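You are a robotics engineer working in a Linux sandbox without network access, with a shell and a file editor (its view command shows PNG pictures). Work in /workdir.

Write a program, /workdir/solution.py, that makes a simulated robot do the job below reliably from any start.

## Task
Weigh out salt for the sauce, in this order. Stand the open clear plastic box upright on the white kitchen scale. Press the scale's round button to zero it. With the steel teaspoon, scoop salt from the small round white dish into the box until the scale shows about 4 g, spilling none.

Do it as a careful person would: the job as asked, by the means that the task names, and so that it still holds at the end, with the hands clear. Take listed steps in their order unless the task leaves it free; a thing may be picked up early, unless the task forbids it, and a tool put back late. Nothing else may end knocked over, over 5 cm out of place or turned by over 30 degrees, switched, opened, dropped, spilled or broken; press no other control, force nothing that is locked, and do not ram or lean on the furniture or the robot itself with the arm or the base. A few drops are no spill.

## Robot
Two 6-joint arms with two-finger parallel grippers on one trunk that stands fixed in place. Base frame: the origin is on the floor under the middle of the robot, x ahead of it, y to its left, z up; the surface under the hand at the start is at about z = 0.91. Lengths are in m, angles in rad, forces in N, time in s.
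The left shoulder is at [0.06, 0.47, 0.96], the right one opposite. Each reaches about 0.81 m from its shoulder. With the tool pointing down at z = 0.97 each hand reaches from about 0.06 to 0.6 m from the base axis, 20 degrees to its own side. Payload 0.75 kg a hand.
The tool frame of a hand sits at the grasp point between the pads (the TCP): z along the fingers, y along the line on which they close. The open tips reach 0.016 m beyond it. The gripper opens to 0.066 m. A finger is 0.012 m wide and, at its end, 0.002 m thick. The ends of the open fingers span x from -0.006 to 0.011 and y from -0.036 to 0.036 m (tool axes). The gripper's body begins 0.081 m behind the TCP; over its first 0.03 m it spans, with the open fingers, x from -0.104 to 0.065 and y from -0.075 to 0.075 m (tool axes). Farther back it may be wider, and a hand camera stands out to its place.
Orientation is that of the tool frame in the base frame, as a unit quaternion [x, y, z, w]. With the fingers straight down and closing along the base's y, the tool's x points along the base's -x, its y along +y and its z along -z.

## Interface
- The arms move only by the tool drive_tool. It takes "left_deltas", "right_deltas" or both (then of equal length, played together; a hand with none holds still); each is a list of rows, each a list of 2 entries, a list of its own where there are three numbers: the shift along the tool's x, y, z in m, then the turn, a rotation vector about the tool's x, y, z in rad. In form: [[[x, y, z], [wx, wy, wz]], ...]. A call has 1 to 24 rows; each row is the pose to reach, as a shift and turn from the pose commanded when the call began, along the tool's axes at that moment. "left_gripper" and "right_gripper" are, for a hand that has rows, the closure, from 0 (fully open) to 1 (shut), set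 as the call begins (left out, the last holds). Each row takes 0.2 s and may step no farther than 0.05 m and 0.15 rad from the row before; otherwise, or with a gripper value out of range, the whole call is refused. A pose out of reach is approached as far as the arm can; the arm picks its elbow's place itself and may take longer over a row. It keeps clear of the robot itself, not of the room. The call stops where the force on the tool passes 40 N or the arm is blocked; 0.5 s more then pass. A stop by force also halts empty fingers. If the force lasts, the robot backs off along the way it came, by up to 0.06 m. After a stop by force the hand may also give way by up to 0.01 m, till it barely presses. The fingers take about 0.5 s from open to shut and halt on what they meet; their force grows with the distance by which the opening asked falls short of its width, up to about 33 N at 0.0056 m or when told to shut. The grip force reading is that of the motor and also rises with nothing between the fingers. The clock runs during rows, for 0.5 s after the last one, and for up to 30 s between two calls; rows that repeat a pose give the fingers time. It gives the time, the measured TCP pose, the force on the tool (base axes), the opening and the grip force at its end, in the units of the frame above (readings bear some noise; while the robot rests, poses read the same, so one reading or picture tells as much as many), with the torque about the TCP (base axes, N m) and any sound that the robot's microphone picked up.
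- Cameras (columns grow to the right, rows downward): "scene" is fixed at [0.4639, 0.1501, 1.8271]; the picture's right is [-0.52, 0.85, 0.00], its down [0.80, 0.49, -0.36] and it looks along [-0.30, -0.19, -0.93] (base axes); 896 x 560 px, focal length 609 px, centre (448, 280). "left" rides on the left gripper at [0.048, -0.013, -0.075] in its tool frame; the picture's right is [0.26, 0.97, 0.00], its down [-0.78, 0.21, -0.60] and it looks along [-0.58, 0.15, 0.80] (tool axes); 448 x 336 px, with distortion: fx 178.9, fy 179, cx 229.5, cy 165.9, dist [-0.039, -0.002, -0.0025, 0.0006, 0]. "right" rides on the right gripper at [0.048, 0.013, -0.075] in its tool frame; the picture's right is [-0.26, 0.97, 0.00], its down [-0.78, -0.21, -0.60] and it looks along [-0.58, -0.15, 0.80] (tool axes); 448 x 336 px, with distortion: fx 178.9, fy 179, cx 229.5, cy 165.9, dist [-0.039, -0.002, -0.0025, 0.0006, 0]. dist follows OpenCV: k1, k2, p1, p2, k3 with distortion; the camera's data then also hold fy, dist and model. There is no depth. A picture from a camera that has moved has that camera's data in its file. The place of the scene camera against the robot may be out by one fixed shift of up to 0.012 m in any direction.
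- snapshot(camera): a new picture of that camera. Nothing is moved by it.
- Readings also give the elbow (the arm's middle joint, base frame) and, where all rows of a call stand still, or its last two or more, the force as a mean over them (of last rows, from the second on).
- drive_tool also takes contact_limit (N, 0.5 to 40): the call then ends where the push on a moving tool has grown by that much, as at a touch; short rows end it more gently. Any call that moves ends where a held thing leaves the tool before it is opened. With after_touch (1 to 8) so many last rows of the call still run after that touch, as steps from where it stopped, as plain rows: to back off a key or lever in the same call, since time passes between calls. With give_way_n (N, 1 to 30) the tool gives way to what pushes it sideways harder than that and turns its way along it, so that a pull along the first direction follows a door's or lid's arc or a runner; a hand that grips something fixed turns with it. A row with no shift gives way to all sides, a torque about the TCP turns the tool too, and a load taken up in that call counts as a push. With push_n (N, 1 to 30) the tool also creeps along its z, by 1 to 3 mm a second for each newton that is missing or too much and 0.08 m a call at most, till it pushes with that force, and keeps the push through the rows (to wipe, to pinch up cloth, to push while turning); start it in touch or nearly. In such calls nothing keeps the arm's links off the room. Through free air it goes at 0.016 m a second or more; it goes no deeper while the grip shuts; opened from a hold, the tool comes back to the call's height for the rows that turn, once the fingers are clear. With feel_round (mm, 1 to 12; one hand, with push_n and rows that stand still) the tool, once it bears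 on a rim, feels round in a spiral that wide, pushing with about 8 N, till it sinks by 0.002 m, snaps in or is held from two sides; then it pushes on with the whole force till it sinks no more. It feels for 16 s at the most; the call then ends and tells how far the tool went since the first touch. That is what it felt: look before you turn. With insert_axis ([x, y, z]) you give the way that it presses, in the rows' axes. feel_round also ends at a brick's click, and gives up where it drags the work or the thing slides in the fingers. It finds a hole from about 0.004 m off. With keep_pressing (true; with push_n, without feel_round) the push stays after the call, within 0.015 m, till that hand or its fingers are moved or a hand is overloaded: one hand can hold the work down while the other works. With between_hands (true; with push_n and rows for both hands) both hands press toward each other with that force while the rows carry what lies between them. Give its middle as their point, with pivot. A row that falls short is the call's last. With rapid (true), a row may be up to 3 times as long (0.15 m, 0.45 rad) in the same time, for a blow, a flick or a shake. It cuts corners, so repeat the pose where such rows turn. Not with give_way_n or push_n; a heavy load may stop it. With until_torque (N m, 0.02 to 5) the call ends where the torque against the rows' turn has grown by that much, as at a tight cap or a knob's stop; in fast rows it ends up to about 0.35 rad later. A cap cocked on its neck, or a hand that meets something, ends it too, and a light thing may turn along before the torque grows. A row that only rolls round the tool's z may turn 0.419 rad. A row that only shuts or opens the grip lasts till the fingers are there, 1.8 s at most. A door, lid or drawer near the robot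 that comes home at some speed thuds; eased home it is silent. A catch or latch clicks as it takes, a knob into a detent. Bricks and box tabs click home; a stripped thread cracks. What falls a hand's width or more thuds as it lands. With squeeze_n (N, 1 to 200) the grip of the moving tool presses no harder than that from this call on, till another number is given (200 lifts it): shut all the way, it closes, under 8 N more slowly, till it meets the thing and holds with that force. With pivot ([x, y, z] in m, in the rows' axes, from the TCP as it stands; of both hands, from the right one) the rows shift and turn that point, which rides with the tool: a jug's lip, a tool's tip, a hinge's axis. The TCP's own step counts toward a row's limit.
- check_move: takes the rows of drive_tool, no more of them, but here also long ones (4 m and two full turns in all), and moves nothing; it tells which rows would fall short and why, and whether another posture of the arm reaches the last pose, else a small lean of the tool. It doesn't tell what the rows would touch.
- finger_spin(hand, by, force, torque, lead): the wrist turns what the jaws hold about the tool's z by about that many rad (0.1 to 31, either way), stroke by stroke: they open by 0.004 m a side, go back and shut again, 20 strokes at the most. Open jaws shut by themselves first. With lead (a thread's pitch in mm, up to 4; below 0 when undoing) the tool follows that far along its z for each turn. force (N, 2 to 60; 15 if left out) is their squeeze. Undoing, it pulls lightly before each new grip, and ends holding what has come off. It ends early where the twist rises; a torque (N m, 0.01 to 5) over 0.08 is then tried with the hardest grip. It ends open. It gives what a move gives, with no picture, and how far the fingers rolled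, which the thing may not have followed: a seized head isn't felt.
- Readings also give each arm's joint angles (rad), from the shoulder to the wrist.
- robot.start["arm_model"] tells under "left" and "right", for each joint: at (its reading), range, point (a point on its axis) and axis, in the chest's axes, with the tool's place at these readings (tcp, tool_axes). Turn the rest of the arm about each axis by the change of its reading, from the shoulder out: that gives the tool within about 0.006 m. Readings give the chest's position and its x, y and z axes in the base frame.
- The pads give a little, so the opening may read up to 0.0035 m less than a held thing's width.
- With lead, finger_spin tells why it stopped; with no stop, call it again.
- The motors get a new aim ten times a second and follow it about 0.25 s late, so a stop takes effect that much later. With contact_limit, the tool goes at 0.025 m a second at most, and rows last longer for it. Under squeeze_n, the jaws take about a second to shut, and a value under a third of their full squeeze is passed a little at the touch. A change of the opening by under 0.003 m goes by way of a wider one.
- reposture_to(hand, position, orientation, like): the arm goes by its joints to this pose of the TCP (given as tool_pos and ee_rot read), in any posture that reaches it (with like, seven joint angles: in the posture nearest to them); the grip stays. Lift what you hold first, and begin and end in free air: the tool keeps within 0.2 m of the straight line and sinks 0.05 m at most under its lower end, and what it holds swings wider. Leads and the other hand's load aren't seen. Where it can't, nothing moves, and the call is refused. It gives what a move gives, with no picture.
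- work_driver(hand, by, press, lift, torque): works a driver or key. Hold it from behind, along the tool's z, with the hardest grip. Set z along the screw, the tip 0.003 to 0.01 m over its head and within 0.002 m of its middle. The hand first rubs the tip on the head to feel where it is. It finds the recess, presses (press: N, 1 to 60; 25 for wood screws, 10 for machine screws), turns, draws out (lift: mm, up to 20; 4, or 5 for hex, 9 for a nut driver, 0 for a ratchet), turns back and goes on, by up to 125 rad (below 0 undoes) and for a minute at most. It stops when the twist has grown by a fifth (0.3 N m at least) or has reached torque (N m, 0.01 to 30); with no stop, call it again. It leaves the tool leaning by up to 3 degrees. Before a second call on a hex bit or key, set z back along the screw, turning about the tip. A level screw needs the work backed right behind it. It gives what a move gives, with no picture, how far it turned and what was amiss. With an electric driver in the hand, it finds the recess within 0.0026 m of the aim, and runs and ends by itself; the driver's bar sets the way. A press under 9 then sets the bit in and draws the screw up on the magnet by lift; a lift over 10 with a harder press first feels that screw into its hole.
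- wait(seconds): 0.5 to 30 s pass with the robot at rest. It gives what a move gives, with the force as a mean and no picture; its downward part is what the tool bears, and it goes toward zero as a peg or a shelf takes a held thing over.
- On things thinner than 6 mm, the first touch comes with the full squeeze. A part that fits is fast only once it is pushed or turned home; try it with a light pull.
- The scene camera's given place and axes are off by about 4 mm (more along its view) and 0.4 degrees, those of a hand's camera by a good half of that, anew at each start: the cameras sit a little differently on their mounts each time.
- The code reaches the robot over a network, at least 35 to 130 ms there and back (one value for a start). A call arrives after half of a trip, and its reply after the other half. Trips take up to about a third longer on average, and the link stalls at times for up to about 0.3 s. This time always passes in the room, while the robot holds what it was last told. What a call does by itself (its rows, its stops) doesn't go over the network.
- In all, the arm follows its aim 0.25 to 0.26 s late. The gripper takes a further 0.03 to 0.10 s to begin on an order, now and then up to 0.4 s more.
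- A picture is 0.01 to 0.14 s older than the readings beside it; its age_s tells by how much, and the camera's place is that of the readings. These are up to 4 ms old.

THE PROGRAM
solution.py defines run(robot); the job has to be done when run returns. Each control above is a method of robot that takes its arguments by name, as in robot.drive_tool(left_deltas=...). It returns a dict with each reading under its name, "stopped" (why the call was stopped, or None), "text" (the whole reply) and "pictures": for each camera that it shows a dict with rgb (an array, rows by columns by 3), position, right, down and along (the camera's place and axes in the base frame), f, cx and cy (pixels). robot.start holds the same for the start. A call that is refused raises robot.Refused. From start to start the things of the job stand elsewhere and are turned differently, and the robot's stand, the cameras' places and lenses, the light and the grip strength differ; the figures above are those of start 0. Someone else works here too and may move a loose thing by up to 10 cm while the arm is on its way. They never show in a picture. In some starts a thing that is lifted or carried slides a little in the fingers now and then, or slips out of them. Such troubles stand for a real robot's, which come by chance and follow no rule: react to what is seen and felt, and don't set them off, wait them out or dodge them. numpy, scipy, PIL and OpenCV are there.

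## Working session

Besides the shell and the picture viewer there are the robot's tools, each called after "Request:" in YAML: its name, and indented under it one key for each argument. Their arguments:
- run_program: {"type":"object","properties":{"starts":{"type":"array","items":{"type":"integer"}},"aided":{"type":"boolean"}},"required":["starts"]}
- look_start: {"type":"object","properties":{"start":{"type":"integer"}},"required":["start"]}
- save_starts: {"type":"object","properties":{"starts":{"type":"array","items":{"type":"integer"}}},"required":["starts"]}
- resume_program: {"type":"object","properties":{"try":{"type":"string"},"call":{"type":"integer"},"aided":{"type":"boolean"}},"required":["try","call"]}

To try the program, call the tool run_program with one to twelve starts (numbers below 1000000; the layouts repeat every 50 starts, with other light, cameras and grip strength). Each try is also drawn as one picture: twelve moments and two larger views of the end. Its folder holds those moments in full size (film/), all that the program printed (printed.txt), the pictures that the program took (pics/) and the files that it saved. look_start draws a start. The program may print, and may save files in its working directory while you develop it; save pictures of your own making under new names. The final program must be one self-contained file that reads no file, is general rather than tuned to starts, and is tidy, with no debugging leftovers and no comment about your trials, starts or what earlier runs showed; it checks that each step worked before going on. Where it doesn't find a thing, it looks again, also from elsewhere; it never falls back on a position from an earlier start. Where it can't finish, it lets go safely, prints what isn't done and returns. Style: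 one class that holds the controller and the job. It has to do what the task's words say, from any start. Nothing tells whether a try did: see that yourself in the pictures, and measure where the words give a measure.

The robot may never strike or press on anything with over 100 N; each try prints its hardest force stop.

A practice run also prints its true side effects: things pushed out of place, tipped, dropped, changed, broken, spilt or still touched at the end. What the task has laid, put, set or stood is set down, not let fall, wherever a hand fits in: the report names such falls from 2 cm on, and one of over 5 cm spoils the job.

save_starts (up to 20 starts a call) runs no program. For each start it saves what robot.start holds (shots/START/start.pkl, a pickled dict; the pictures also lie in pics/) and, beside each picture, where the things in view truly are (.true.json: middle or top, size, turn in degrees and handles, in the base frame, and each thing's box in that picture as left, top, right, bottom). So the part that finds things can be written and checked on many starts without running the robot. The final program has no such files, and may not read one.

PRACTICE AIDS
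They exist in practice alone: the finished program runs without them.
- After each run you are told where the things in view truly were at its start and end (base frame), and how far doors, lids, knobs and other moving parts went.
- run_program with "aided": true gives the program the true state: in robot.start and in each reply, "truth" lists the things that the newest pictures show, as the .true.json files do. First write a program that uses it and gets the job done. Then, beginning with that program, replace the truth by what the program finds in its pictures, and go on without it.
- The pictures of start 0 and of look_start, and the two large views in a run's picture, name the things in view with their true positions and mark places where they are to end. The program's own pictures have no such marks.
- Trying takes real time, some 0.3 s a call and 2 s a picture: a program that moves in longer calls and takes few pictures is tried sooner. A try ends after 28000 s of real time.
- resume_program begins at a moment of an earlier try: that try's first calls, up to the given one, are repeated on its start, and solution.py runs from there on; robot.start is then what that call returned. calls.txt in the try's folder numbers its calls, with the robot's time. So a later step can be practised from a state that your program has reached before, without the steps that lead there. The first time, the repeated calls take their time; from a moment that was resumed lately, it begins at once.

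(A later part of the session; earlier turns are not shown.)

```bash
cd /workdir && wc -l src/*.py && cat src/p0_head.py src/p1_geom.py src/p2_cam.py src/p3_misc.py
```

```text
   95 src/p0_head.py
  124 src/p1_geom.py
  117 src/p2_cam.py
  126 src/p3_misc.py
  177 src/p4_find.py
  357 src/p5_ctl.py
  162 src/p6_plan.py
  322 src/p7_job.py
 1480 total
"""Weigh about 4 g of salt into the clear box on the kitchen scale.

The arms' readings are several degrees off, so every hand picture is matched
against the scene picture on the counter's speckled top, and the joint offsets
and camera mounts are fitted to these matches. All poses below are true poses
in the base frame, as 4 x 4 matrices.
"""
from itertools import product
from types import SimpleNamespace as Record

import cv2
import numpy as np
from numpy.linalg import inv, norm
from scipy.optimize import least_squares, minimize
from scipy.spatial.transform import Rotation

HANDS = ("left", "right")
OTHER = {"left": "right", "right": "left"}
JOINTS = [0, 1, 3, 4, 5, 6]            # the readings that belong to real joints
EX, EY, EZ = np.eye(3)
COUNTER = 0.91
WORK_MIDDLE = np.c_[np.eye(4)[:, :3], [0.47, 0.0, COUNTER, 1.0]]
WORK_REACH, MAP_STEP = np.array([0.27, 0.42]), 0.002

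# How far each joint stays behind its aim when it rises (row 0) or falls (row 1).
FRICTION_LAG = np.radians([[-0.2, -0.6, -0.3, -0.1, -0.15, -0.3],
                           [0.0, 1.2, 0.45, 0.3, 0.35, 0.05]])
# Expected size of the errors: joint offsets, camera mount, arm's foot; scene camera.
ARM_SPREAD = np.r_[[0.03, 0.03, 0.03, 0.05, 0.05, 0.05], [0.002] * 3, [0.003] * 3,
                   [0.001] * 3, [0.001] * 3]
SCENE_SPREAD = np.r_[[0.008] * 3, [0.006] * 3]
KEPT_FIRST, KEPT_LAST = 6, 10          # pictures whose matches stay in the fit

ROW_TIME = 0.2
FULL_OPENING, BOX_OPENING = 0.066, 0.030
EMPTY_GAP = 0.0007                     # shut fingers that read less hold nothing
EDGEWISE_GAP = 0.004                   # a spoon that reads less has twisted onto its side
SAFE_HEIGHT = COUNTER + 0.11           # above everything that belongs to the job
CARRY_HEIGHT = 0.108                   # of the spoon's tip over the counter
TARGET_GRAMS = 4
SCOOP_DEPTHS = (0.011, 0.013, 0.015)   # for one, two and more missing grams
# The left hand's poses for the survey (x, y, z, yaw, lean, roll); the right one mirrors them.
SURVEY_POSES = [(0.33, 0.24, 1.10, 0.0, -0.25, 0.0), (0.36, 0.10, 1.09, -0.9, 0.1, 0.2),
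                (0.44, 0.14, 1.09, -2.0, 0.0, 0.3), (0.47, 0.26, 1.09, -0.3, 0.2, -0.2),
                (0.45, 0.24, 1.08, 1.2, -0.1, -0.3), (0.36, 0.22, 1.08, -2.9, -0.2, 0.0)]
# The right hand's poses for reading the display (yaw, lean, x, y, z), in the scale's frame.
DISPLAY_POSES = [(0.15, 0.4, -0.100, -0.085, 0.090), (0.0, 0.4, -0.120, -0.090, 0.120),
                 (1.3, 0.45, -0.090, -0.075, 0.122)]

# The things: rounded rectangles in their own frames, whose origin lies under their middle.
SHAPES = {
    "scale": Record(half_x=0.110, half_y=0.085, corner=0.015, height=0.018),
    "box": Record(half_x=0.080, half_y=0.0445, corner=0.021, height=0.061, wall=0.008),
    "dish": Record(half_x=0.0445, half_y=0.0445, corner=0.0445, height=0.046, wall=0.0055),
    "spoon": Record(half_x=0.070, half_y=0.014, corner=0.014, height=0.014),
}
PAN = np.array([0.018, 0.0, 0.018])    # on the scale, whose x points away from the display
BUTTON = np.array([-0.086, -0.055, 0.021])
DISPLAY = np.array([-0.086, 0.0, 0.018])
# The spoon's x points to its bowl. The handle: x, half width, height.
HANDLE = np.array([[-0.070, 0.002, 0.002], [-0.066, 0.0044, 0.0018], [-0.055, 0.0047, 0.0018],
                   [-0.040, 0.0044, 0.0033], [-0.020, 0.0036, 0.0068], [0.0, 0.0027, 0.0105],
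                   [0.015, 0.0022, 0.0127], [0.024, 0.0026, 0.0112]])
HANDLE_TAPER = 0.07                    # width gained per length, toward the end
HANDLE_LEVER = 0.055                   # how far the hand sees the end move per radian of dip
BOWL_MIDDLE = np.array([0.0475, 0.0, 0.0098])
BOWL_SIZE = np.array([0.0225, 0.0145, 0.0095])
SPOON_TIP = BOWL_MIDDLE + EX * BOWL_SIZE
SALT_LEVEL = 0.028
# A stroke through the salt: the tip's way past the dish's middle, its height over the salt,
# the share of the stroke's depth by which it sinks, and the spoon's pitch in degrees.
STROKE = np.array([[-0.002, 0.004, 0.0, 40], [0.007, 0.0, 0.7, 40], [0.016, 0.0, 1.0, 38],
                   [0.025, 0.0, 1.0, 32], [0.029, 0.0, 0.66, 25], [0.030, 0.003, 0.0, 14],
                   [0.026, 0.029, 0.0, 0]])
FLAT_MOVES = np.diag([0.001, 0.001, 0, 0, 0, 0.015])[[0, 1, 5]]
FINGER_END = np.array([0.005, 0.0, 0.015])      # in the tool's frame: the middle of the end
FINGER_HEEL = np.array([0.011, 0.0, 0.015])     # and its corner on the camera's side

# The display's characters as strokes; a point is a column and a row, in base 36.
GLYPHS = {
    "0": "40 61 73 86 87 7a 6c 4d 2c 1a 07 06 13 21 40",
    "1": "13 50 5d/1d 8d",
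    "2": "03 11 40 71 83 76 29 0d 8d",
    "3": "03 11 40 71 83 75 46 36/46 77 89 7c 4d 1c 0a",
    "4": "7d 70 60 09 0a 9a",
    "5": "80 10 16 35 55 76 89 7c 4d 1c 0a",
    "6": "82 71 40 11 05 09 1c 4d 7c 89 76 45 16 08",
    "7": "00 80 55 39 3d",
    "8": "46 15 03 11 40 71 83 75 46 17 09 1c 4d 7c 89 77 46",
    "9": "0b 1c 4d 7c 88 84 71 40 11 04 17 48 77 85",
    "-": "59 89",
    "g": "83 8e 7h 4i 1h/86 64 33 15 08 1b 3d 6c 8a",
}


# ---------------------------------------------------------------- geometry

def rot(vector):
    return cv2.Rodrigues(np.asarray(vector, float))[0]


def rotvec(matrix):
    return Rotation.from_matrix(matrix).as_rotvec()


def pose(rotation=np.eye(3), position=(0, 0, 0)):
    result = np.eye(4)
    result[:3, :3], result[:3, 3] = rotation, position
    return result


def small_pose(six):
    return pose(rot(six[3:]), six[:3])


def moved(frame, shift):
    return pose(frame[:3, :3], frame[:3, 3] + shift)


def apply(frame, points):
    return np.asarray(points) @ frame[:3, :3].T + frame[:3, 3]


def unit(vector):
    return np.asarray(vector) / norm(vector, axis=-1, keepdims=True)


def wrap(angle):
    return (angle + np.pi) % (2 * np.pi) - np.pi


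def nearest_rotation(matrix):
    u, _, v = np.linalg.svd(matrix)
    return u @ v


def angle_about(axis, first, second):
    """The turn about the axis that brings the first vector over the second."""
    across = first @ second - (axis @ first) * (axis @ second)
    return np.arctan2(axis @ np.cross(first, second), across)


def attitude(yaw, pitch=0.0, roll=0.0):
    """Axes whose x heads along yaw, dips by pitch and is rolled about itself."""
    return rot(EZ * yaw) @ rot(EY * pitch) @ rot(EX * roll)


def tool_down(yaw, lean=0.0, roll=0.0):
    """Tool axes: fingers down and leaning toward yaw, the way the hand camera looks."""
    return rot(EZ * yaw) @ rot(EX * roll) @ rot(-EY * lean) @ np.diag([-1.0, 1.0, -1.0])


def heading(frame):
    return np.arctan2(frame[1, 0], frame[0, 0])


def gap_between(first, second):
    """Distance and angle between two poses."""
    return norm(first[:3, 3] - second[:3, 3]), norm(rotvec(first[:3, :3].T @ second[:3, :3]))


def blend(first, second, share):
    turn = rotvec(first[:3, :3].T @ second[:3, :3])
    return pose(first[:3, :3] @ rot(turn * share), first[:3, 3] + (second - first)[:3, 3] * share)


def forward(arm, joints):
    """The tool's pose by the maker's model."""
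    frame = np.eye(4)
    for axis, point, angle in zip(arm.axis, arm.point, joints - arm.at):
        turn = rot(axis * angle)
        frame = frame @ pose(turn, point - turn @ point)
    return frame @ arm.home


def inverse(arm, frame):
    """The joints for a pose by the maker's model (elbow up), or None beyond reach."""
    shoulder, elbow, wrist = arm.point[[1, 2, 4]]
    upper, fore, axis = elbow - shoulder, wrist - elbow, arm.axis
    reach = apply(frame @ inv(arm.home), wrist) - shoulder
    bend = (reach @ reach - upper @ upper - fore @ fore) / (2 * norm(upper) * norm(fore))
    if abs(bend) > 1:
        return None
    a = angle_about(axis[0], upper + fore, reach)
    c = np.arccos(bend) - angle_about(axis[2], upper, fore)
    b = angle_about(axis[1], upper + rot(axis[2] * c) @ fore, rot(-axis[0] * a) @ reach)
    rest = (rot(axis[0] * a) @ rot(axis[1] * b) @ rot(axis[2] * c)).T @ frame[:3, :3]
    fingers = arm.home[:3, 2]
    e = np.arccos(np.clip(unit(fore) @ rest[:, 2], -1, 1)) - angle_about(axis[4], fore, fingers)
    d = angle_about(axis[3], rot(axis[4] * e) @ fingers, rest[:, 2])
    f = angle_about(axis[5], arm.home[:3, 0], (rot(axis[3] * d) @ rot(axis[4] * e)).T @ rest[:, 0])
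    return wrap(arm.at + [a, b, c, d, e, f])


def true_tool(arm, joints, errors=None):
    errors = arm.errors if errors is None else errors
    return small_pose(errors[12:]) @ forward(arm, joints + errors[:6])


def true_camera(arm, joints, errors=None):
    errors = arm.errors if errors is None else errors
    return true_tool(arm, joints, errors) @ small_pose(errors[6:12]) @ arm.mount


def joints_for(arm, frame, margin=0.05):
    """The readings at which the tool truly has this pose, or None if too near a limit."""
    joints = inverse(arm, inv(small_pose(arm.errors[12:])) @ frame)
    if joints is None:
        return None
    joints = joints - arm.errors[:6]
    return joints if joint_room(arm, joints) >= margin else None


def joint_room(arm, joints):
    """The angle to the nearest joint limit, the stretched elbow or the straight wrist."""
    return min((joints - arm.range[:, 0]).min(), (arm.range[:, 1] - joints).min(),
               joints[2] - 0.3, joints[4] - 0.2)


# ----------------------------------------------------------------- cameras

def make_view(picture):
    axes = nearest_rotation(np.c_[picture["right"], picture["down"], picture["along"]])
    lens = np.array([[picture["f"], 0, picture["cx"] - 0.5],
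                     [0, picture.get("fy", picture["f"]), picture["cy"] - 0.5], [0, 0, 1.0]])
    given = pose(axes, picture["position"])
    rgb = np.asarray(picture["rgb"], np.float32)
    return Record(rgb=rgb, given=given, frame=given, lens=lens, free=np.ones(rgb.shape[:2], np.float32),
                  dist=np.array(picture.get("dist", np.zeros(5)), float))


def project(view, points, frame=None):
    """Pixels of base-frame points; what is behind or far beside the lens falls outside."""
    frame = view.frame if frame is None else frame
    local = (np.asarray(points) - frame[:3, 3]) @ frame[:3, :3]
    depth = np.maximum(local[..., 2], 1e-4)
    x, y = local[..., 0] / depth, local[..., 1] / depth
    outside = (x * x + y * y > 4.5) | (depth < 0.005)
    r2 = np.minimum(x * x + y * y, 4.5)
    k1, k2, p1, p2, k3 = view.dist
    radial = 1 + r2 * (k1 + r2 * (k2 + r2 * k3))
    bent = np.stack([x * radial + 2 * p1 * x * y + p2 * (r2 + 2 * x * x),
                     y * radial + 2 * p2 * x * y + p1 * (r2 + 2 * y * y)], -1)
    return np.where(outside[..., None], -1e3, bent * view.lens[[0, 1], [0, 1]] + view.lens[:2, 2])


def lens_rays(view, pixels):
    flat = cv2.undistortPointsIter(np.asarray(pixels, float).reshape(-1, 1, 2), view.lens, view.dist,
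                                   None, None, (cv2.TERM_CRITERIA_COUNT, 20, 0)).reshape(-1, 2)
    return np.c_[flat, np.ones(len(flat))]


def on_plane(frame, rays, height):
    rays = rays @ frame[:3, :3].T
    return frame[:3, 3] + rays * ((height - frame[2, 3]) / rays[:, 2:])


def grid(frame, half_x, half_y, step):
    """Points that cover the frame's x-y plane, rows along its x."""
    x, y = (step * np.arange(-round(half / step), round(half / step) + 1) for half in (half_x, half_y))
    return apply(frame, np.stack(np.broadcast_arrays(x[:, None], y[None, :], 0.0), -1))


def sample(view, points, image=None):
    """The picture's values at base-frame points, and whether each is in free sight."""
    pixels = project(view, points).astype(np.float32)
    flat = pixels.reshape(-1, pixels.shape[-2], 2)
    image = view.rgb if image is None else image
    values = cv2.remap(image, flat, None, cv2.INTER_LINEAR, borderMode=cv2.BORDER_REPLICATE)
    seen = cv2.remap(view.free, flat, None, cv2.INTER_LINEAR) > 0.99
    return values.reshape(pixels.shape[:-1] + image.shape[2:]), seen.reshape(pixels.shape[:-1])


def smooth(image, sigma, seen=None):
    if seen is None:
        return cv2.GaussianBlur(image, (0, 0), sigma)
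    weight = seen.astype(np.float32)
    return smooth(image * weight, sigma) / (smooth(weight, sigma) + 1e-4)


def speckle(rgb, seen):
    """The fine texture, freed of light and shade, and its strength."""
    grey = np.log(rgb.mean(2) + 8)
    fine = smooth(grey, 1.0, seen) - smooth(grey, 4.0, seen)
    strength = np.sqrt(smooth(fine * fine, 7.0, seen))
    return (fine / (strength + 0.03) * seen).astype(np.float32), strength * seen


def match_counter(view, scene, search):
    """Pixels of a hand picture and the counter's points that the scene picture has for them."""
    step, half = 0.00125, 12
    height = view.frame[2, 3] - COUNTER
    span = min(2.0 * height + 0.03, 0.36)
    border = span + search * step
    points = grid(pose(position=[*view.frame[:2, 3], COUNTER]), border, border, step)
    rgb, seen = sample(view, points)
    seen &= norm(points[..., :2] - view.frame[:2, 3], axis=-1) < span
    near, strength = speckle(rgb, seen)
    far, _ = speckle(*sample(scene, points))
    whole = cv2.erode(seen.astype(np.uint8), np.ones((2 * half + 1,) * 2)) > 0
    reach = half + search
    pairs = []
    for i in range(reach, len(points) - reach, half):
        for j in range(reach, len(points) - reach, half):
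            if not whole[i, j] or strength[i, j] < 0.03:
                continue
            score = cv2.matchTemplate(far[i - reach:i + reach + 1, j - reach:j + reach + 1],
                                      near[i - half:i + half + 1, j - half:j + half + 1],
                                      cv2.TM_CCOEFF_NORMED)
            a, b = np.unravel_index(score.argmax(), score.shape)
            if score[a, b] > 0.5 and 0 < a < 2 * search and 0 < b < 2 * search:
                shift = [a - search + summit(score[a - 1:a + 2, b]),
                         b - search + summit(score[a, b - 1:b + 2]), 0]
                pairs.append([points[i, j], points[i, j] + step * np.array(shift)])
    if len(pairs) < 15:
        return None
    pairs = np.array(pairs)
    _, agree = cv2.findHomography(pairs[:, 0, :2] / step, pairs[:, 1, :2] / step, cv2.RANSAC,
                                  2.0 if search > 10 else 0.9, maxIters=4000)
    pairs = pairs[agree.ravel() > 0]
    return (project(view, pairs[:, 0]), pairs[:, 1]) if len(pairs) >= 15 else None


def summit(three):
    """Where a parabola through three samples peaks, from the middle one."""
    return 0.5 * (three[0] - three[2]) / (three[0] - 2 * three[1] + three[2] - 1e-9)


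def fit_camera(view, pixels, points, spread):
    """The camera's pose that fits the matches, held near its present one."""
    def misfit(six):
        errors = project(view, points, view.frame @ small_pose(six * spread)) - pixels
        return np.r_[errors.ravel() / 0.5, six]
    return view.frame @ small_pose(least_squares(misfit, np.zeros(6), loss="soft_l1").x * spread)


# ------------------------------------------------------------------ shapes

def eased(distance, angle, speed, spin):
    """Shares of a move, one for each row, slow at both ends."""
    count = int(max(distance / speed, angle / spin) / ROW_TIME) + 1
    shares = np.arange(1, count + 1) / count
    return shares - 0.5 * np.sin(2 * np.pi * shares) / (2 * np.pi)


def best_of(plans, complaint):
    """The plan that is worth most, without the worth that leads it."""
    if not plans:
        raise RuntimeError(complaint)
    return max(plans, key=lambda plan: plan[0])[1:]


def outline_distance(points, shape):
    """Signed distance, seen from above, from a rounded rectangle (negative inside)."""
    beyond = np.abs(points[..., :2]) - (np.array([shape.half_x, shape.half_y]) - shape.corner)
    return norm(np.maximum(beyond, 0), axis=-1) + np.minimum(beyond.max(-1), 0) - shape.corner


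def block(near, far, spacing=0.015):
    """Points in a tapered block between two cuts, each (z, x from, x to, y from, y to)."""
    cuts = np.linspace(near, far, int(abs(near[0] - far[0]) / spacing) + 2)
    return np.array([[x, y, z] for z, x0, x1, y0, y1 in cuts
                     for x in np.linspace(x0, x1, int((x1 - x0) / spacing) + 2)
                     for y in np.linspace(y0, y1, int((y1 - y0) / spacing) + 2)])


FINGER = np.vstack([block((0.015, -0.001, 0.011, 0.0, 0.003), (-0.035, -0.025, 0.024, 0.004, 0.027)),
                    block((-0.035, -0.025, 0.024, 0.004, 0.027), (-0.072, -0.042, 0.028, 0.007, 0.032))])
HAND_BODY = np.vstack([block((z0, *sides), (z1, *sides), 0.025) for z0, z1, *sides in [
    (-0.075, -0.12, -0.04, 0.028, -0.08, 0.08), (-0.08, -0.105, 0.035, 0.066, -0.028, 0.028),
    (-0.09, -0.15, -0.12, -0.05, -0.025, 0.025), (-0.12, -0.23, -0.04, 0.03, -0.04, 0.04)]])


def finger_points(opening):
    one = FINGER + EY * opening / 2
    return np.vstack([one, one * [1, -1, 1]])


def spoon_outline(on_handle, on_bowl):
    """Points round the spoon's edge, in the frame of the spoon lying on the counter."""
    x = np.linspace(HANDLE[0, 0], HANDLE[-1, 0], on_handle)
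    side = np.c_[x, np.interp(x, HANDLE[:, 0], HANDLE[:, 1]), np.interp(x, HANDLE[:, 0], HANDLE[:, 2])]
    turn = np.linspace(2.75, -2.75, on_bowl)
    rim = BOWL_MIDDLE + np.c_[np.cos(turn), np.sin(turn), 0 * turn] * BOWL_SIZE
    return np.vstack([side, rim, side[::-1] * [1, -1, 1]])


def spoon_points():
    """The spoon's edge and the underside of its bowl."""
    edge = spoon_outline(12, 24)
    rim = edge[12:36] - BOWL_MIDDLE
    return np.vstack([edge] + [BOWL_MIDDLE + rim * share - EZ * BOWL_SIZE * (1 - share ** 2)
                               for share in (0.0, 0.4, 0.7)])


def box_points():
    shape = SHAPES["box"]
    return np.vstack([rounded_outline(shape.half_x - inset, shape.half_y - inset, 0.015, height, 0.02)
                      for inset, height in ((0.0, shape.height), (0.009, 0.0))])


def spoon_grasp(lean, along=-0.026, facing=0.0, roll=0.0, opening=0.03):
    """A pinch on the handle with the fingers on the counter: the tool's pose in the spoon's frame."""
    axes = tool_down(facing, lean, roll)
    place = [along, 0.0, 0.0] - axes @ FINGER_END
    place[2] = -(finger_points(opening) @ axes[2]).min()
    return Record(name="spoon", frame=pose(axes, place), opening=opening, points=spoon_points(),
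                  height=np.interp(along, HANDLE[:, 0], HANDLE[:, 2]))


def tipped(vessel, x, z, pitch, roll=0.0):
    """The spoon's pose with its tip at x and z of the vessel's frame; angles in degrees."""
    axes = attitude(0.0, np.radians(pitch), np.radians(roll))
    return vessel @ pose(axes, [x, 0.0, z] - axes @ SPOON_TIP)


def stroke_poses(dish, depth, steepest):
    """The spoon's poses for one scoop; a flatter spoon enters farther ahead, to clear the rim."""
    keys = [[x + 0.0006 * max(pitch - steepest, 0), SALT_LEVEL + above - share * depth, min(pitch, steepest)]
            for x, above, share, pitch in STROKE]
    between = [key for pair in zip(keys, keys[1:]) for key in np.linspace(*pair, 3, endpoint=False)]
    return [tipped(dish, *key) for key in between + keys[-1:]]


def tipping_poses(vessel, x, start, low, pitch, side):
    """The spoon's poses from level to emptied, its tip sinking from one height to the other."""
    rolls = [0, 0, 15, 30, 36, 41, 45, 49, 53, 57, 62, 68, 78]
    shares = [0.0, 0.4, 0.7] + [1.0] * (len(rolls) - 3)
    return [tipped(vessel, x, start + share * (low - start), share * pitch, side * roll)
            for share, roll in zip(shares, rolls)]


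def arm_spheres(arm, joints, opening):
    """Middles and radii of spheres that cover the arm."""
    frame, knots = np.eye(4), []
    for axis, point, angle in zip(arm.axis, arm.point, joints + arm.errors[:6] - arm.at):
        knots.append(apply(frame, point))
        turn = rot(axis * angle)
        frame = frame @ pose(turn, point - turn @ point)
    tool = frame @ arm.home
    links = [np.linspace(knots[1], knots[2], 12), np.linspace(knots[2], knots[4], 12)]
    parts = [(np.vstack(links), 0.055), (apply(tool, HAND_BODY), 0.018),
             (apply(tool, finger_points(opening)), 0.007)]
    return np.vstack([np.c_[middles, np.full(len(middles), radius)] for middles, radius in parts])


def hide_spheres(view, spheres):
    depths = (spheres[:, :3] - view.frame[:3, 3]) @ view.frame[:3, 2]
    for pixel, radius, depth in zip(project(view, spheres[:, :3]), spheres[:, 3], depths):
        if pixel[0] > -500:
            cv2.circle(view.free, pixel.astype(int), int(radius * view.lens[0, 0] / depth) + 1, 0, -1)


def hide_own_fingers(view, tool, opening):
    for finger in np.split(finger_points(opening), 2):
        pixels = project(view, apply(tool, finger))
        hull = cv2.convexHull(pixels[pixels[:, 0] > -500].astype(np.int32))
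        cv2.fillConvexPoly(view.free, hull, 0)
        cv2.polylines(view.free, [hull], True, 0, 7)
    view.free[int(0.9 * len(view.free)):] = 0
```

```bash
cd /workdir && cat src/p4_find.py
```

```text
# ---------------------------------------------------------- finding things

def rounded_outline(half_x, half_y, corner, height, spacing=0.007):
    """Evenly spaced points round a rounded rectangle, counterclockwise."""
    turn = np.linspace(0, 2 * np.pi, 65)[:-1] + np.pi / 64
    ring = np.c_[np.cos(turn), np.sin(turn)]
    ring = ring * corner + np.sign(ring) * [half_x - corner, half_y - corner]
    return resampled(np.c_[ring, np.full(len(ring), height)], spacing)


def resampled(loop, spacing):
    loop = np.vstack([loop, loop[:1]])
    along = np.r_[0, np.cumsum(norm(np.diff(loop, axis=0), axis=1))]
    stops = np.linspace(0, along[-1], int(along[-1] / spacing), endpoint=False)
    return np.transpose([np.interp(stops, along, column) for column in loop.T])


def edge_model(loops, cue, contrast, height, turn, least):
    """Edge points with normals toward the lighter side, which lies left of each loop."""
    tangents = np.vstack([np.roll(loop, -1, 0) - np.roll(loop, 1, 0) for loop in loops])
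    return Record(points=np.vstack(loops), normals=unit(np.cross(EZ, tangents)), cue=cue,
                  contrast=contrast, height=height, turn=turn, least=least)


def make_models():
    """How each thing shows: its edges, in which mix of brightness and paleness, and how surely."""
    def rim(name, inset=0.0):
        shape = SHAPES[name]
        return rounded_outline(shape.half_x - inset, shape.half_y - inset, shape.corner - inset, shape.height)

    button = rounded_outline(0.009, 0.009, 0.009, 0.0, 0.003)[::-1] + BUTTON
    display = rounded_outline(0.012, 0.030, 0.001, 0.0)[::-1] + DISPLAY
    return {
        "scale": edge_model([rim("scale"), button, display], (1.0, 0.0), 0.25, 0.018, 2 * np.pi, 0.55),
        "box": edge_model([rim("box"), rim("box", 0.005)[::-2]], (0.6, 1.0), 0.08, 0.061, np.pi, 0.62),
        "seated box": edge_model([rim("box")], (0.6, 1.0), 0.08, 0.061, np.pi, 0.62),
        "dish": edge_model([rim("dish"), rim("dish", 0.005)[::-1]], (1.0, 0.0), 0.2, 0.046, 0.0, 0.55),
        "spoon": edge_model([spoon_outline(16, 36)[::-1]], (0.0, 1.0), 0.07, 0.007, 2 * np.pi, 0.62),
    }


def paleness(view):
    """How much bluer than the brown counter each pixel is."""
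    blue = smooth(np.log((view.rgb[..., 2] + 8) / (view.rgb[..., 0] + 8)), 0.6)
    return blue - np.percentile(smooth(blue, 3.0)[view.free > 0], 15)


def cue_view(model, view, scale):
    """The view as a mix of brightness and of being grey, that is neither brown nor blue.

    In front of the white scale, clear plastic shows only by a faint blue, which is boosted.
    """
    pale, free = paleness(view), view.free
    image = model.cue[0] * smooth(np.log(view.rgb.mean(2) + 8), 0.6) + model.cue[1] * np.minimum(pale, 1.0 - pale)
    if scale is not None:
        rays = lens_rays(view, np.indices(pale.shape)[::-1, ::4, ::4].reshape(2, -1).T + 1.5)
        behind = apply(inv(scale), on_plane(view.frame, rays, COUNTER + PAN[2]))
        side = outline_distance(behind, SHAPES["scale"]).reshape(pale[::4, ::4].shape)
        side = cv2.resize(side, pale.shape[::-1])
        image, free = np.where(side < 0, 10 * pale, image), free * (np.abs(side) > 0.004)
    return Record(**{**vars(view), "image": image, "free": free})


def trust(view, points):
    """How much a view counts at each point: by its detail there, and not where hidden or glaring."""
    rays = points - view.frame[:3, 3]
    detail = view.lens[0, 0] ** 2 * np.abs(rays[..., 2]) / norm(rays, axis=-1) ** 3 * 1e-6
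    rgb, seen = sample(view, points)
    return np.float32(np.minimum(detail, 1.5) * seen * np.clip((252 - rgb.max(-1)) / 30, 0.05, 1))


def rough_places(model, views, frame, reach, swing, count):
    """The likeliest poses of a thing near a pose, from the views' joint edges."""
    step, margin = 0.002, int(norm(model.points[:, :2], axis=1).max() / 0.002) + 2
    points = grid(moved(frame, EZ * model.height), *(np.broadcast_to(reach, 2) + margin * step), step)
    slopes, total = 0, 0.02
    for view in views:
        weight = cv2.erode(trust(view, points), np.ones((5, 5)))
        values = smooth(sample(view, points, view.image)[0], 0.7)
        slopes, total = slopes + np.array(np.gradient(values)) * weight, total + weight
    edges = [np.float32(np.tanh(2 * (np.cos(way) * slopes[0] + np.sin(way) * slopes[1]) / total / model.contrast))
             for way in np.arange(32) * np.pi / 16]
    rows, columns = np.array(points.shape[:2]) - 2 * margin
    best, yaws = np.full((rows, columns), -np.inf), np.zeros((rows, columns))
    turns = int(min(swing, model.turn / 2) / 0.06)
    for yaw in np.arange(-turns, turns + 1) * 0.06:
        score = np.zeros((rows, columns), np.float32)
        shifts = np.round(model.points @ rot(EZ * yaw).T / step).astype(int) + margin
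        facing = np.round((np.arctan2(model.normals[:, 1], model.normals[:, 0]) + yaw) * 16 / np.pi)
        for (i, j, _), way in zip(shifts, facing.astype(int) % 32):
            score += edges[way][i:i + rows, j:j + columns]
        yaws[score > best] = yaw
        best = np.maximum(best, score)
    places = []
    for _ in range(count):
        i, j = np.unravel_index(best.argmax(), best.shape)
        places.append(pose(frame[:3, :3] @ rot(EZ * yaws[i, j]), points[i + margin, j + margin] - EZ * model.height))
        best[max(i - 5, 0):i + 6, max(j - 5, 0):j + 6] = -np.inf
    return places


def fit_edges(model, views, frame, freedoms=FLAT_MOVES):
    """The pose near this one that fits the views best, how well (0 to 1), and the share in sight."""
    probes = model.points + np.multiply.outer([0.0007, 0.0018, -0.0007, -0.0018], model.normals)
    for size in (2.0, 0.6):
        weights = np.array([trust(view, apply(frame, probes)).min(0) for view in views])
        total = weights.sum(0)
        if np.mean(total > 0) < 0.1:
            return Record(frame=frame, score=0.0, seen=0.0)

        def misfit(shifts):
            points = apply(frame @ small_pose(shifts @ freedoms), probes)
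            steps = sum(weight * ([0.5, 0.5, -0.5, -0.5] @ sample(view, points, view.image)[0])
                        for view, weight in zip(views, weights) if weight.any())
            return -np.tanh(steps[total > 0] / total[total > 0] / model.contrast).mean()

        simplex = size * np.vstack([np.zeros(len(freedoms)), np.eye(len(freedoms))])
        fit = minimize(misfit, simplex[0], method="Nelder-Mead",
                       options=dict(initial_simplex=simplex, xatol=0.1, fatol=0.002))
        frame = frame @ small_pose(fit.x @ freedoms)
    return Record(frame=frame, score=-fit.fun, seen=np.mean(total > 0))


def best_fit(model, views, frame, reach, swing, count, scale=None):
    """The best fit near a pose; its lead tells by how much it passes as the thing."""
    views = [cue_view(model, view, scale) for view in views]
    fits = [fit_edges(model, views, place) for place in rough_places(model, views, frame, reach, swing, count)]
    for fit in fits:
        fit.lead = fit.score * min(1.0, fit.seen / 0.6) - model.least
    return max(fits, key=lambda fit: fit.lead)


def bare_counter(views):
    """For each cell of the work area, how far the counter's own colour reaches round it."""
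    points = grid(WORK_MIDDLE, *WORK_REACH, MAP_STEP)
    votes = 0
    for view in views:
        brown = np.abs(smooth(sample(view, points, paleness(view))[0], 1.5)) < 0.12
        votes = votes + trust(view, points) * (brown - 0.3)
    bare = cv2.medianBlur(np.uint8(votes > 0), 13)
    return cv2.distanceTransform(bare, cv2.DIST_L2, 3) * MAP_STEP


def glyph_picture(strokes):
    """A character of the display, at two pixels to the millimetre."""
    picture = np.zeros((46 * 4, 26 * 4), np.uint8)
    for stroke in strokes.split("/"):
        points = np.array([[int(digit, 36) for digit in point] for point in stroke.split()])
        cv2.polylines(picture, [np.int32(8 * points + 20)], False, 255, 21)
    return smooth(cv2.resize(picture, (26, 46), interpolation=cv2.INTER_AREA).astype(np.float32), 1.3)


def read_grams(view, scale):
    """The number on the scale's display, or None where it can't be made out."""
    rgb, seen = sample(view, grid(scale @ pose(rot(EZ * np.pi), DISPLAY), 0.018, 0.045, 0.0005))
    grey = smooth(rgb.mean(2), 0.7)
    ink = 1 - grey / (cv2.morphologyEx(grey, cv2.MORPH_CLOSE, np.ones((13, 13))) + 1)
    scores = {key: cv2.matchTemplate(ink, glyph_picture(strokes), cv2.TM_CCOEFF_NORMED)
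              for key, strokes in GLYPHS.items()}
    units = scores.pop("g")[:, 80:]
    row, column = np.unravel_index(units.argmax(), units.shape)
    if units.max() < 0.75:
        return None
    text, rows = "", slice(max(row - 2, 0), row + 3)
    for left in np.arange(column + 80 - 36.5, 2, -23.6).astype(int):
        cell = np.s_[row + 2:row + 34, left + 3:left + 23]
        if not seen[cell].all():
            return None
        if text and np.percentile(ink[cell], 95) < 0.5 * np.percentile(ink, 98):
            break
        ranks = sorted((score[rows, left - 2:left + 4].max(), key) for key, score in scores.items())
        if 1 - ranks[-1][0] > min(0.25, 0.75 * (1 - ranks[-2][0])):
            return None
        text = ranks[-1][1] + text
    return int(text) if text.removeprefix("-").isdigit() else None
```

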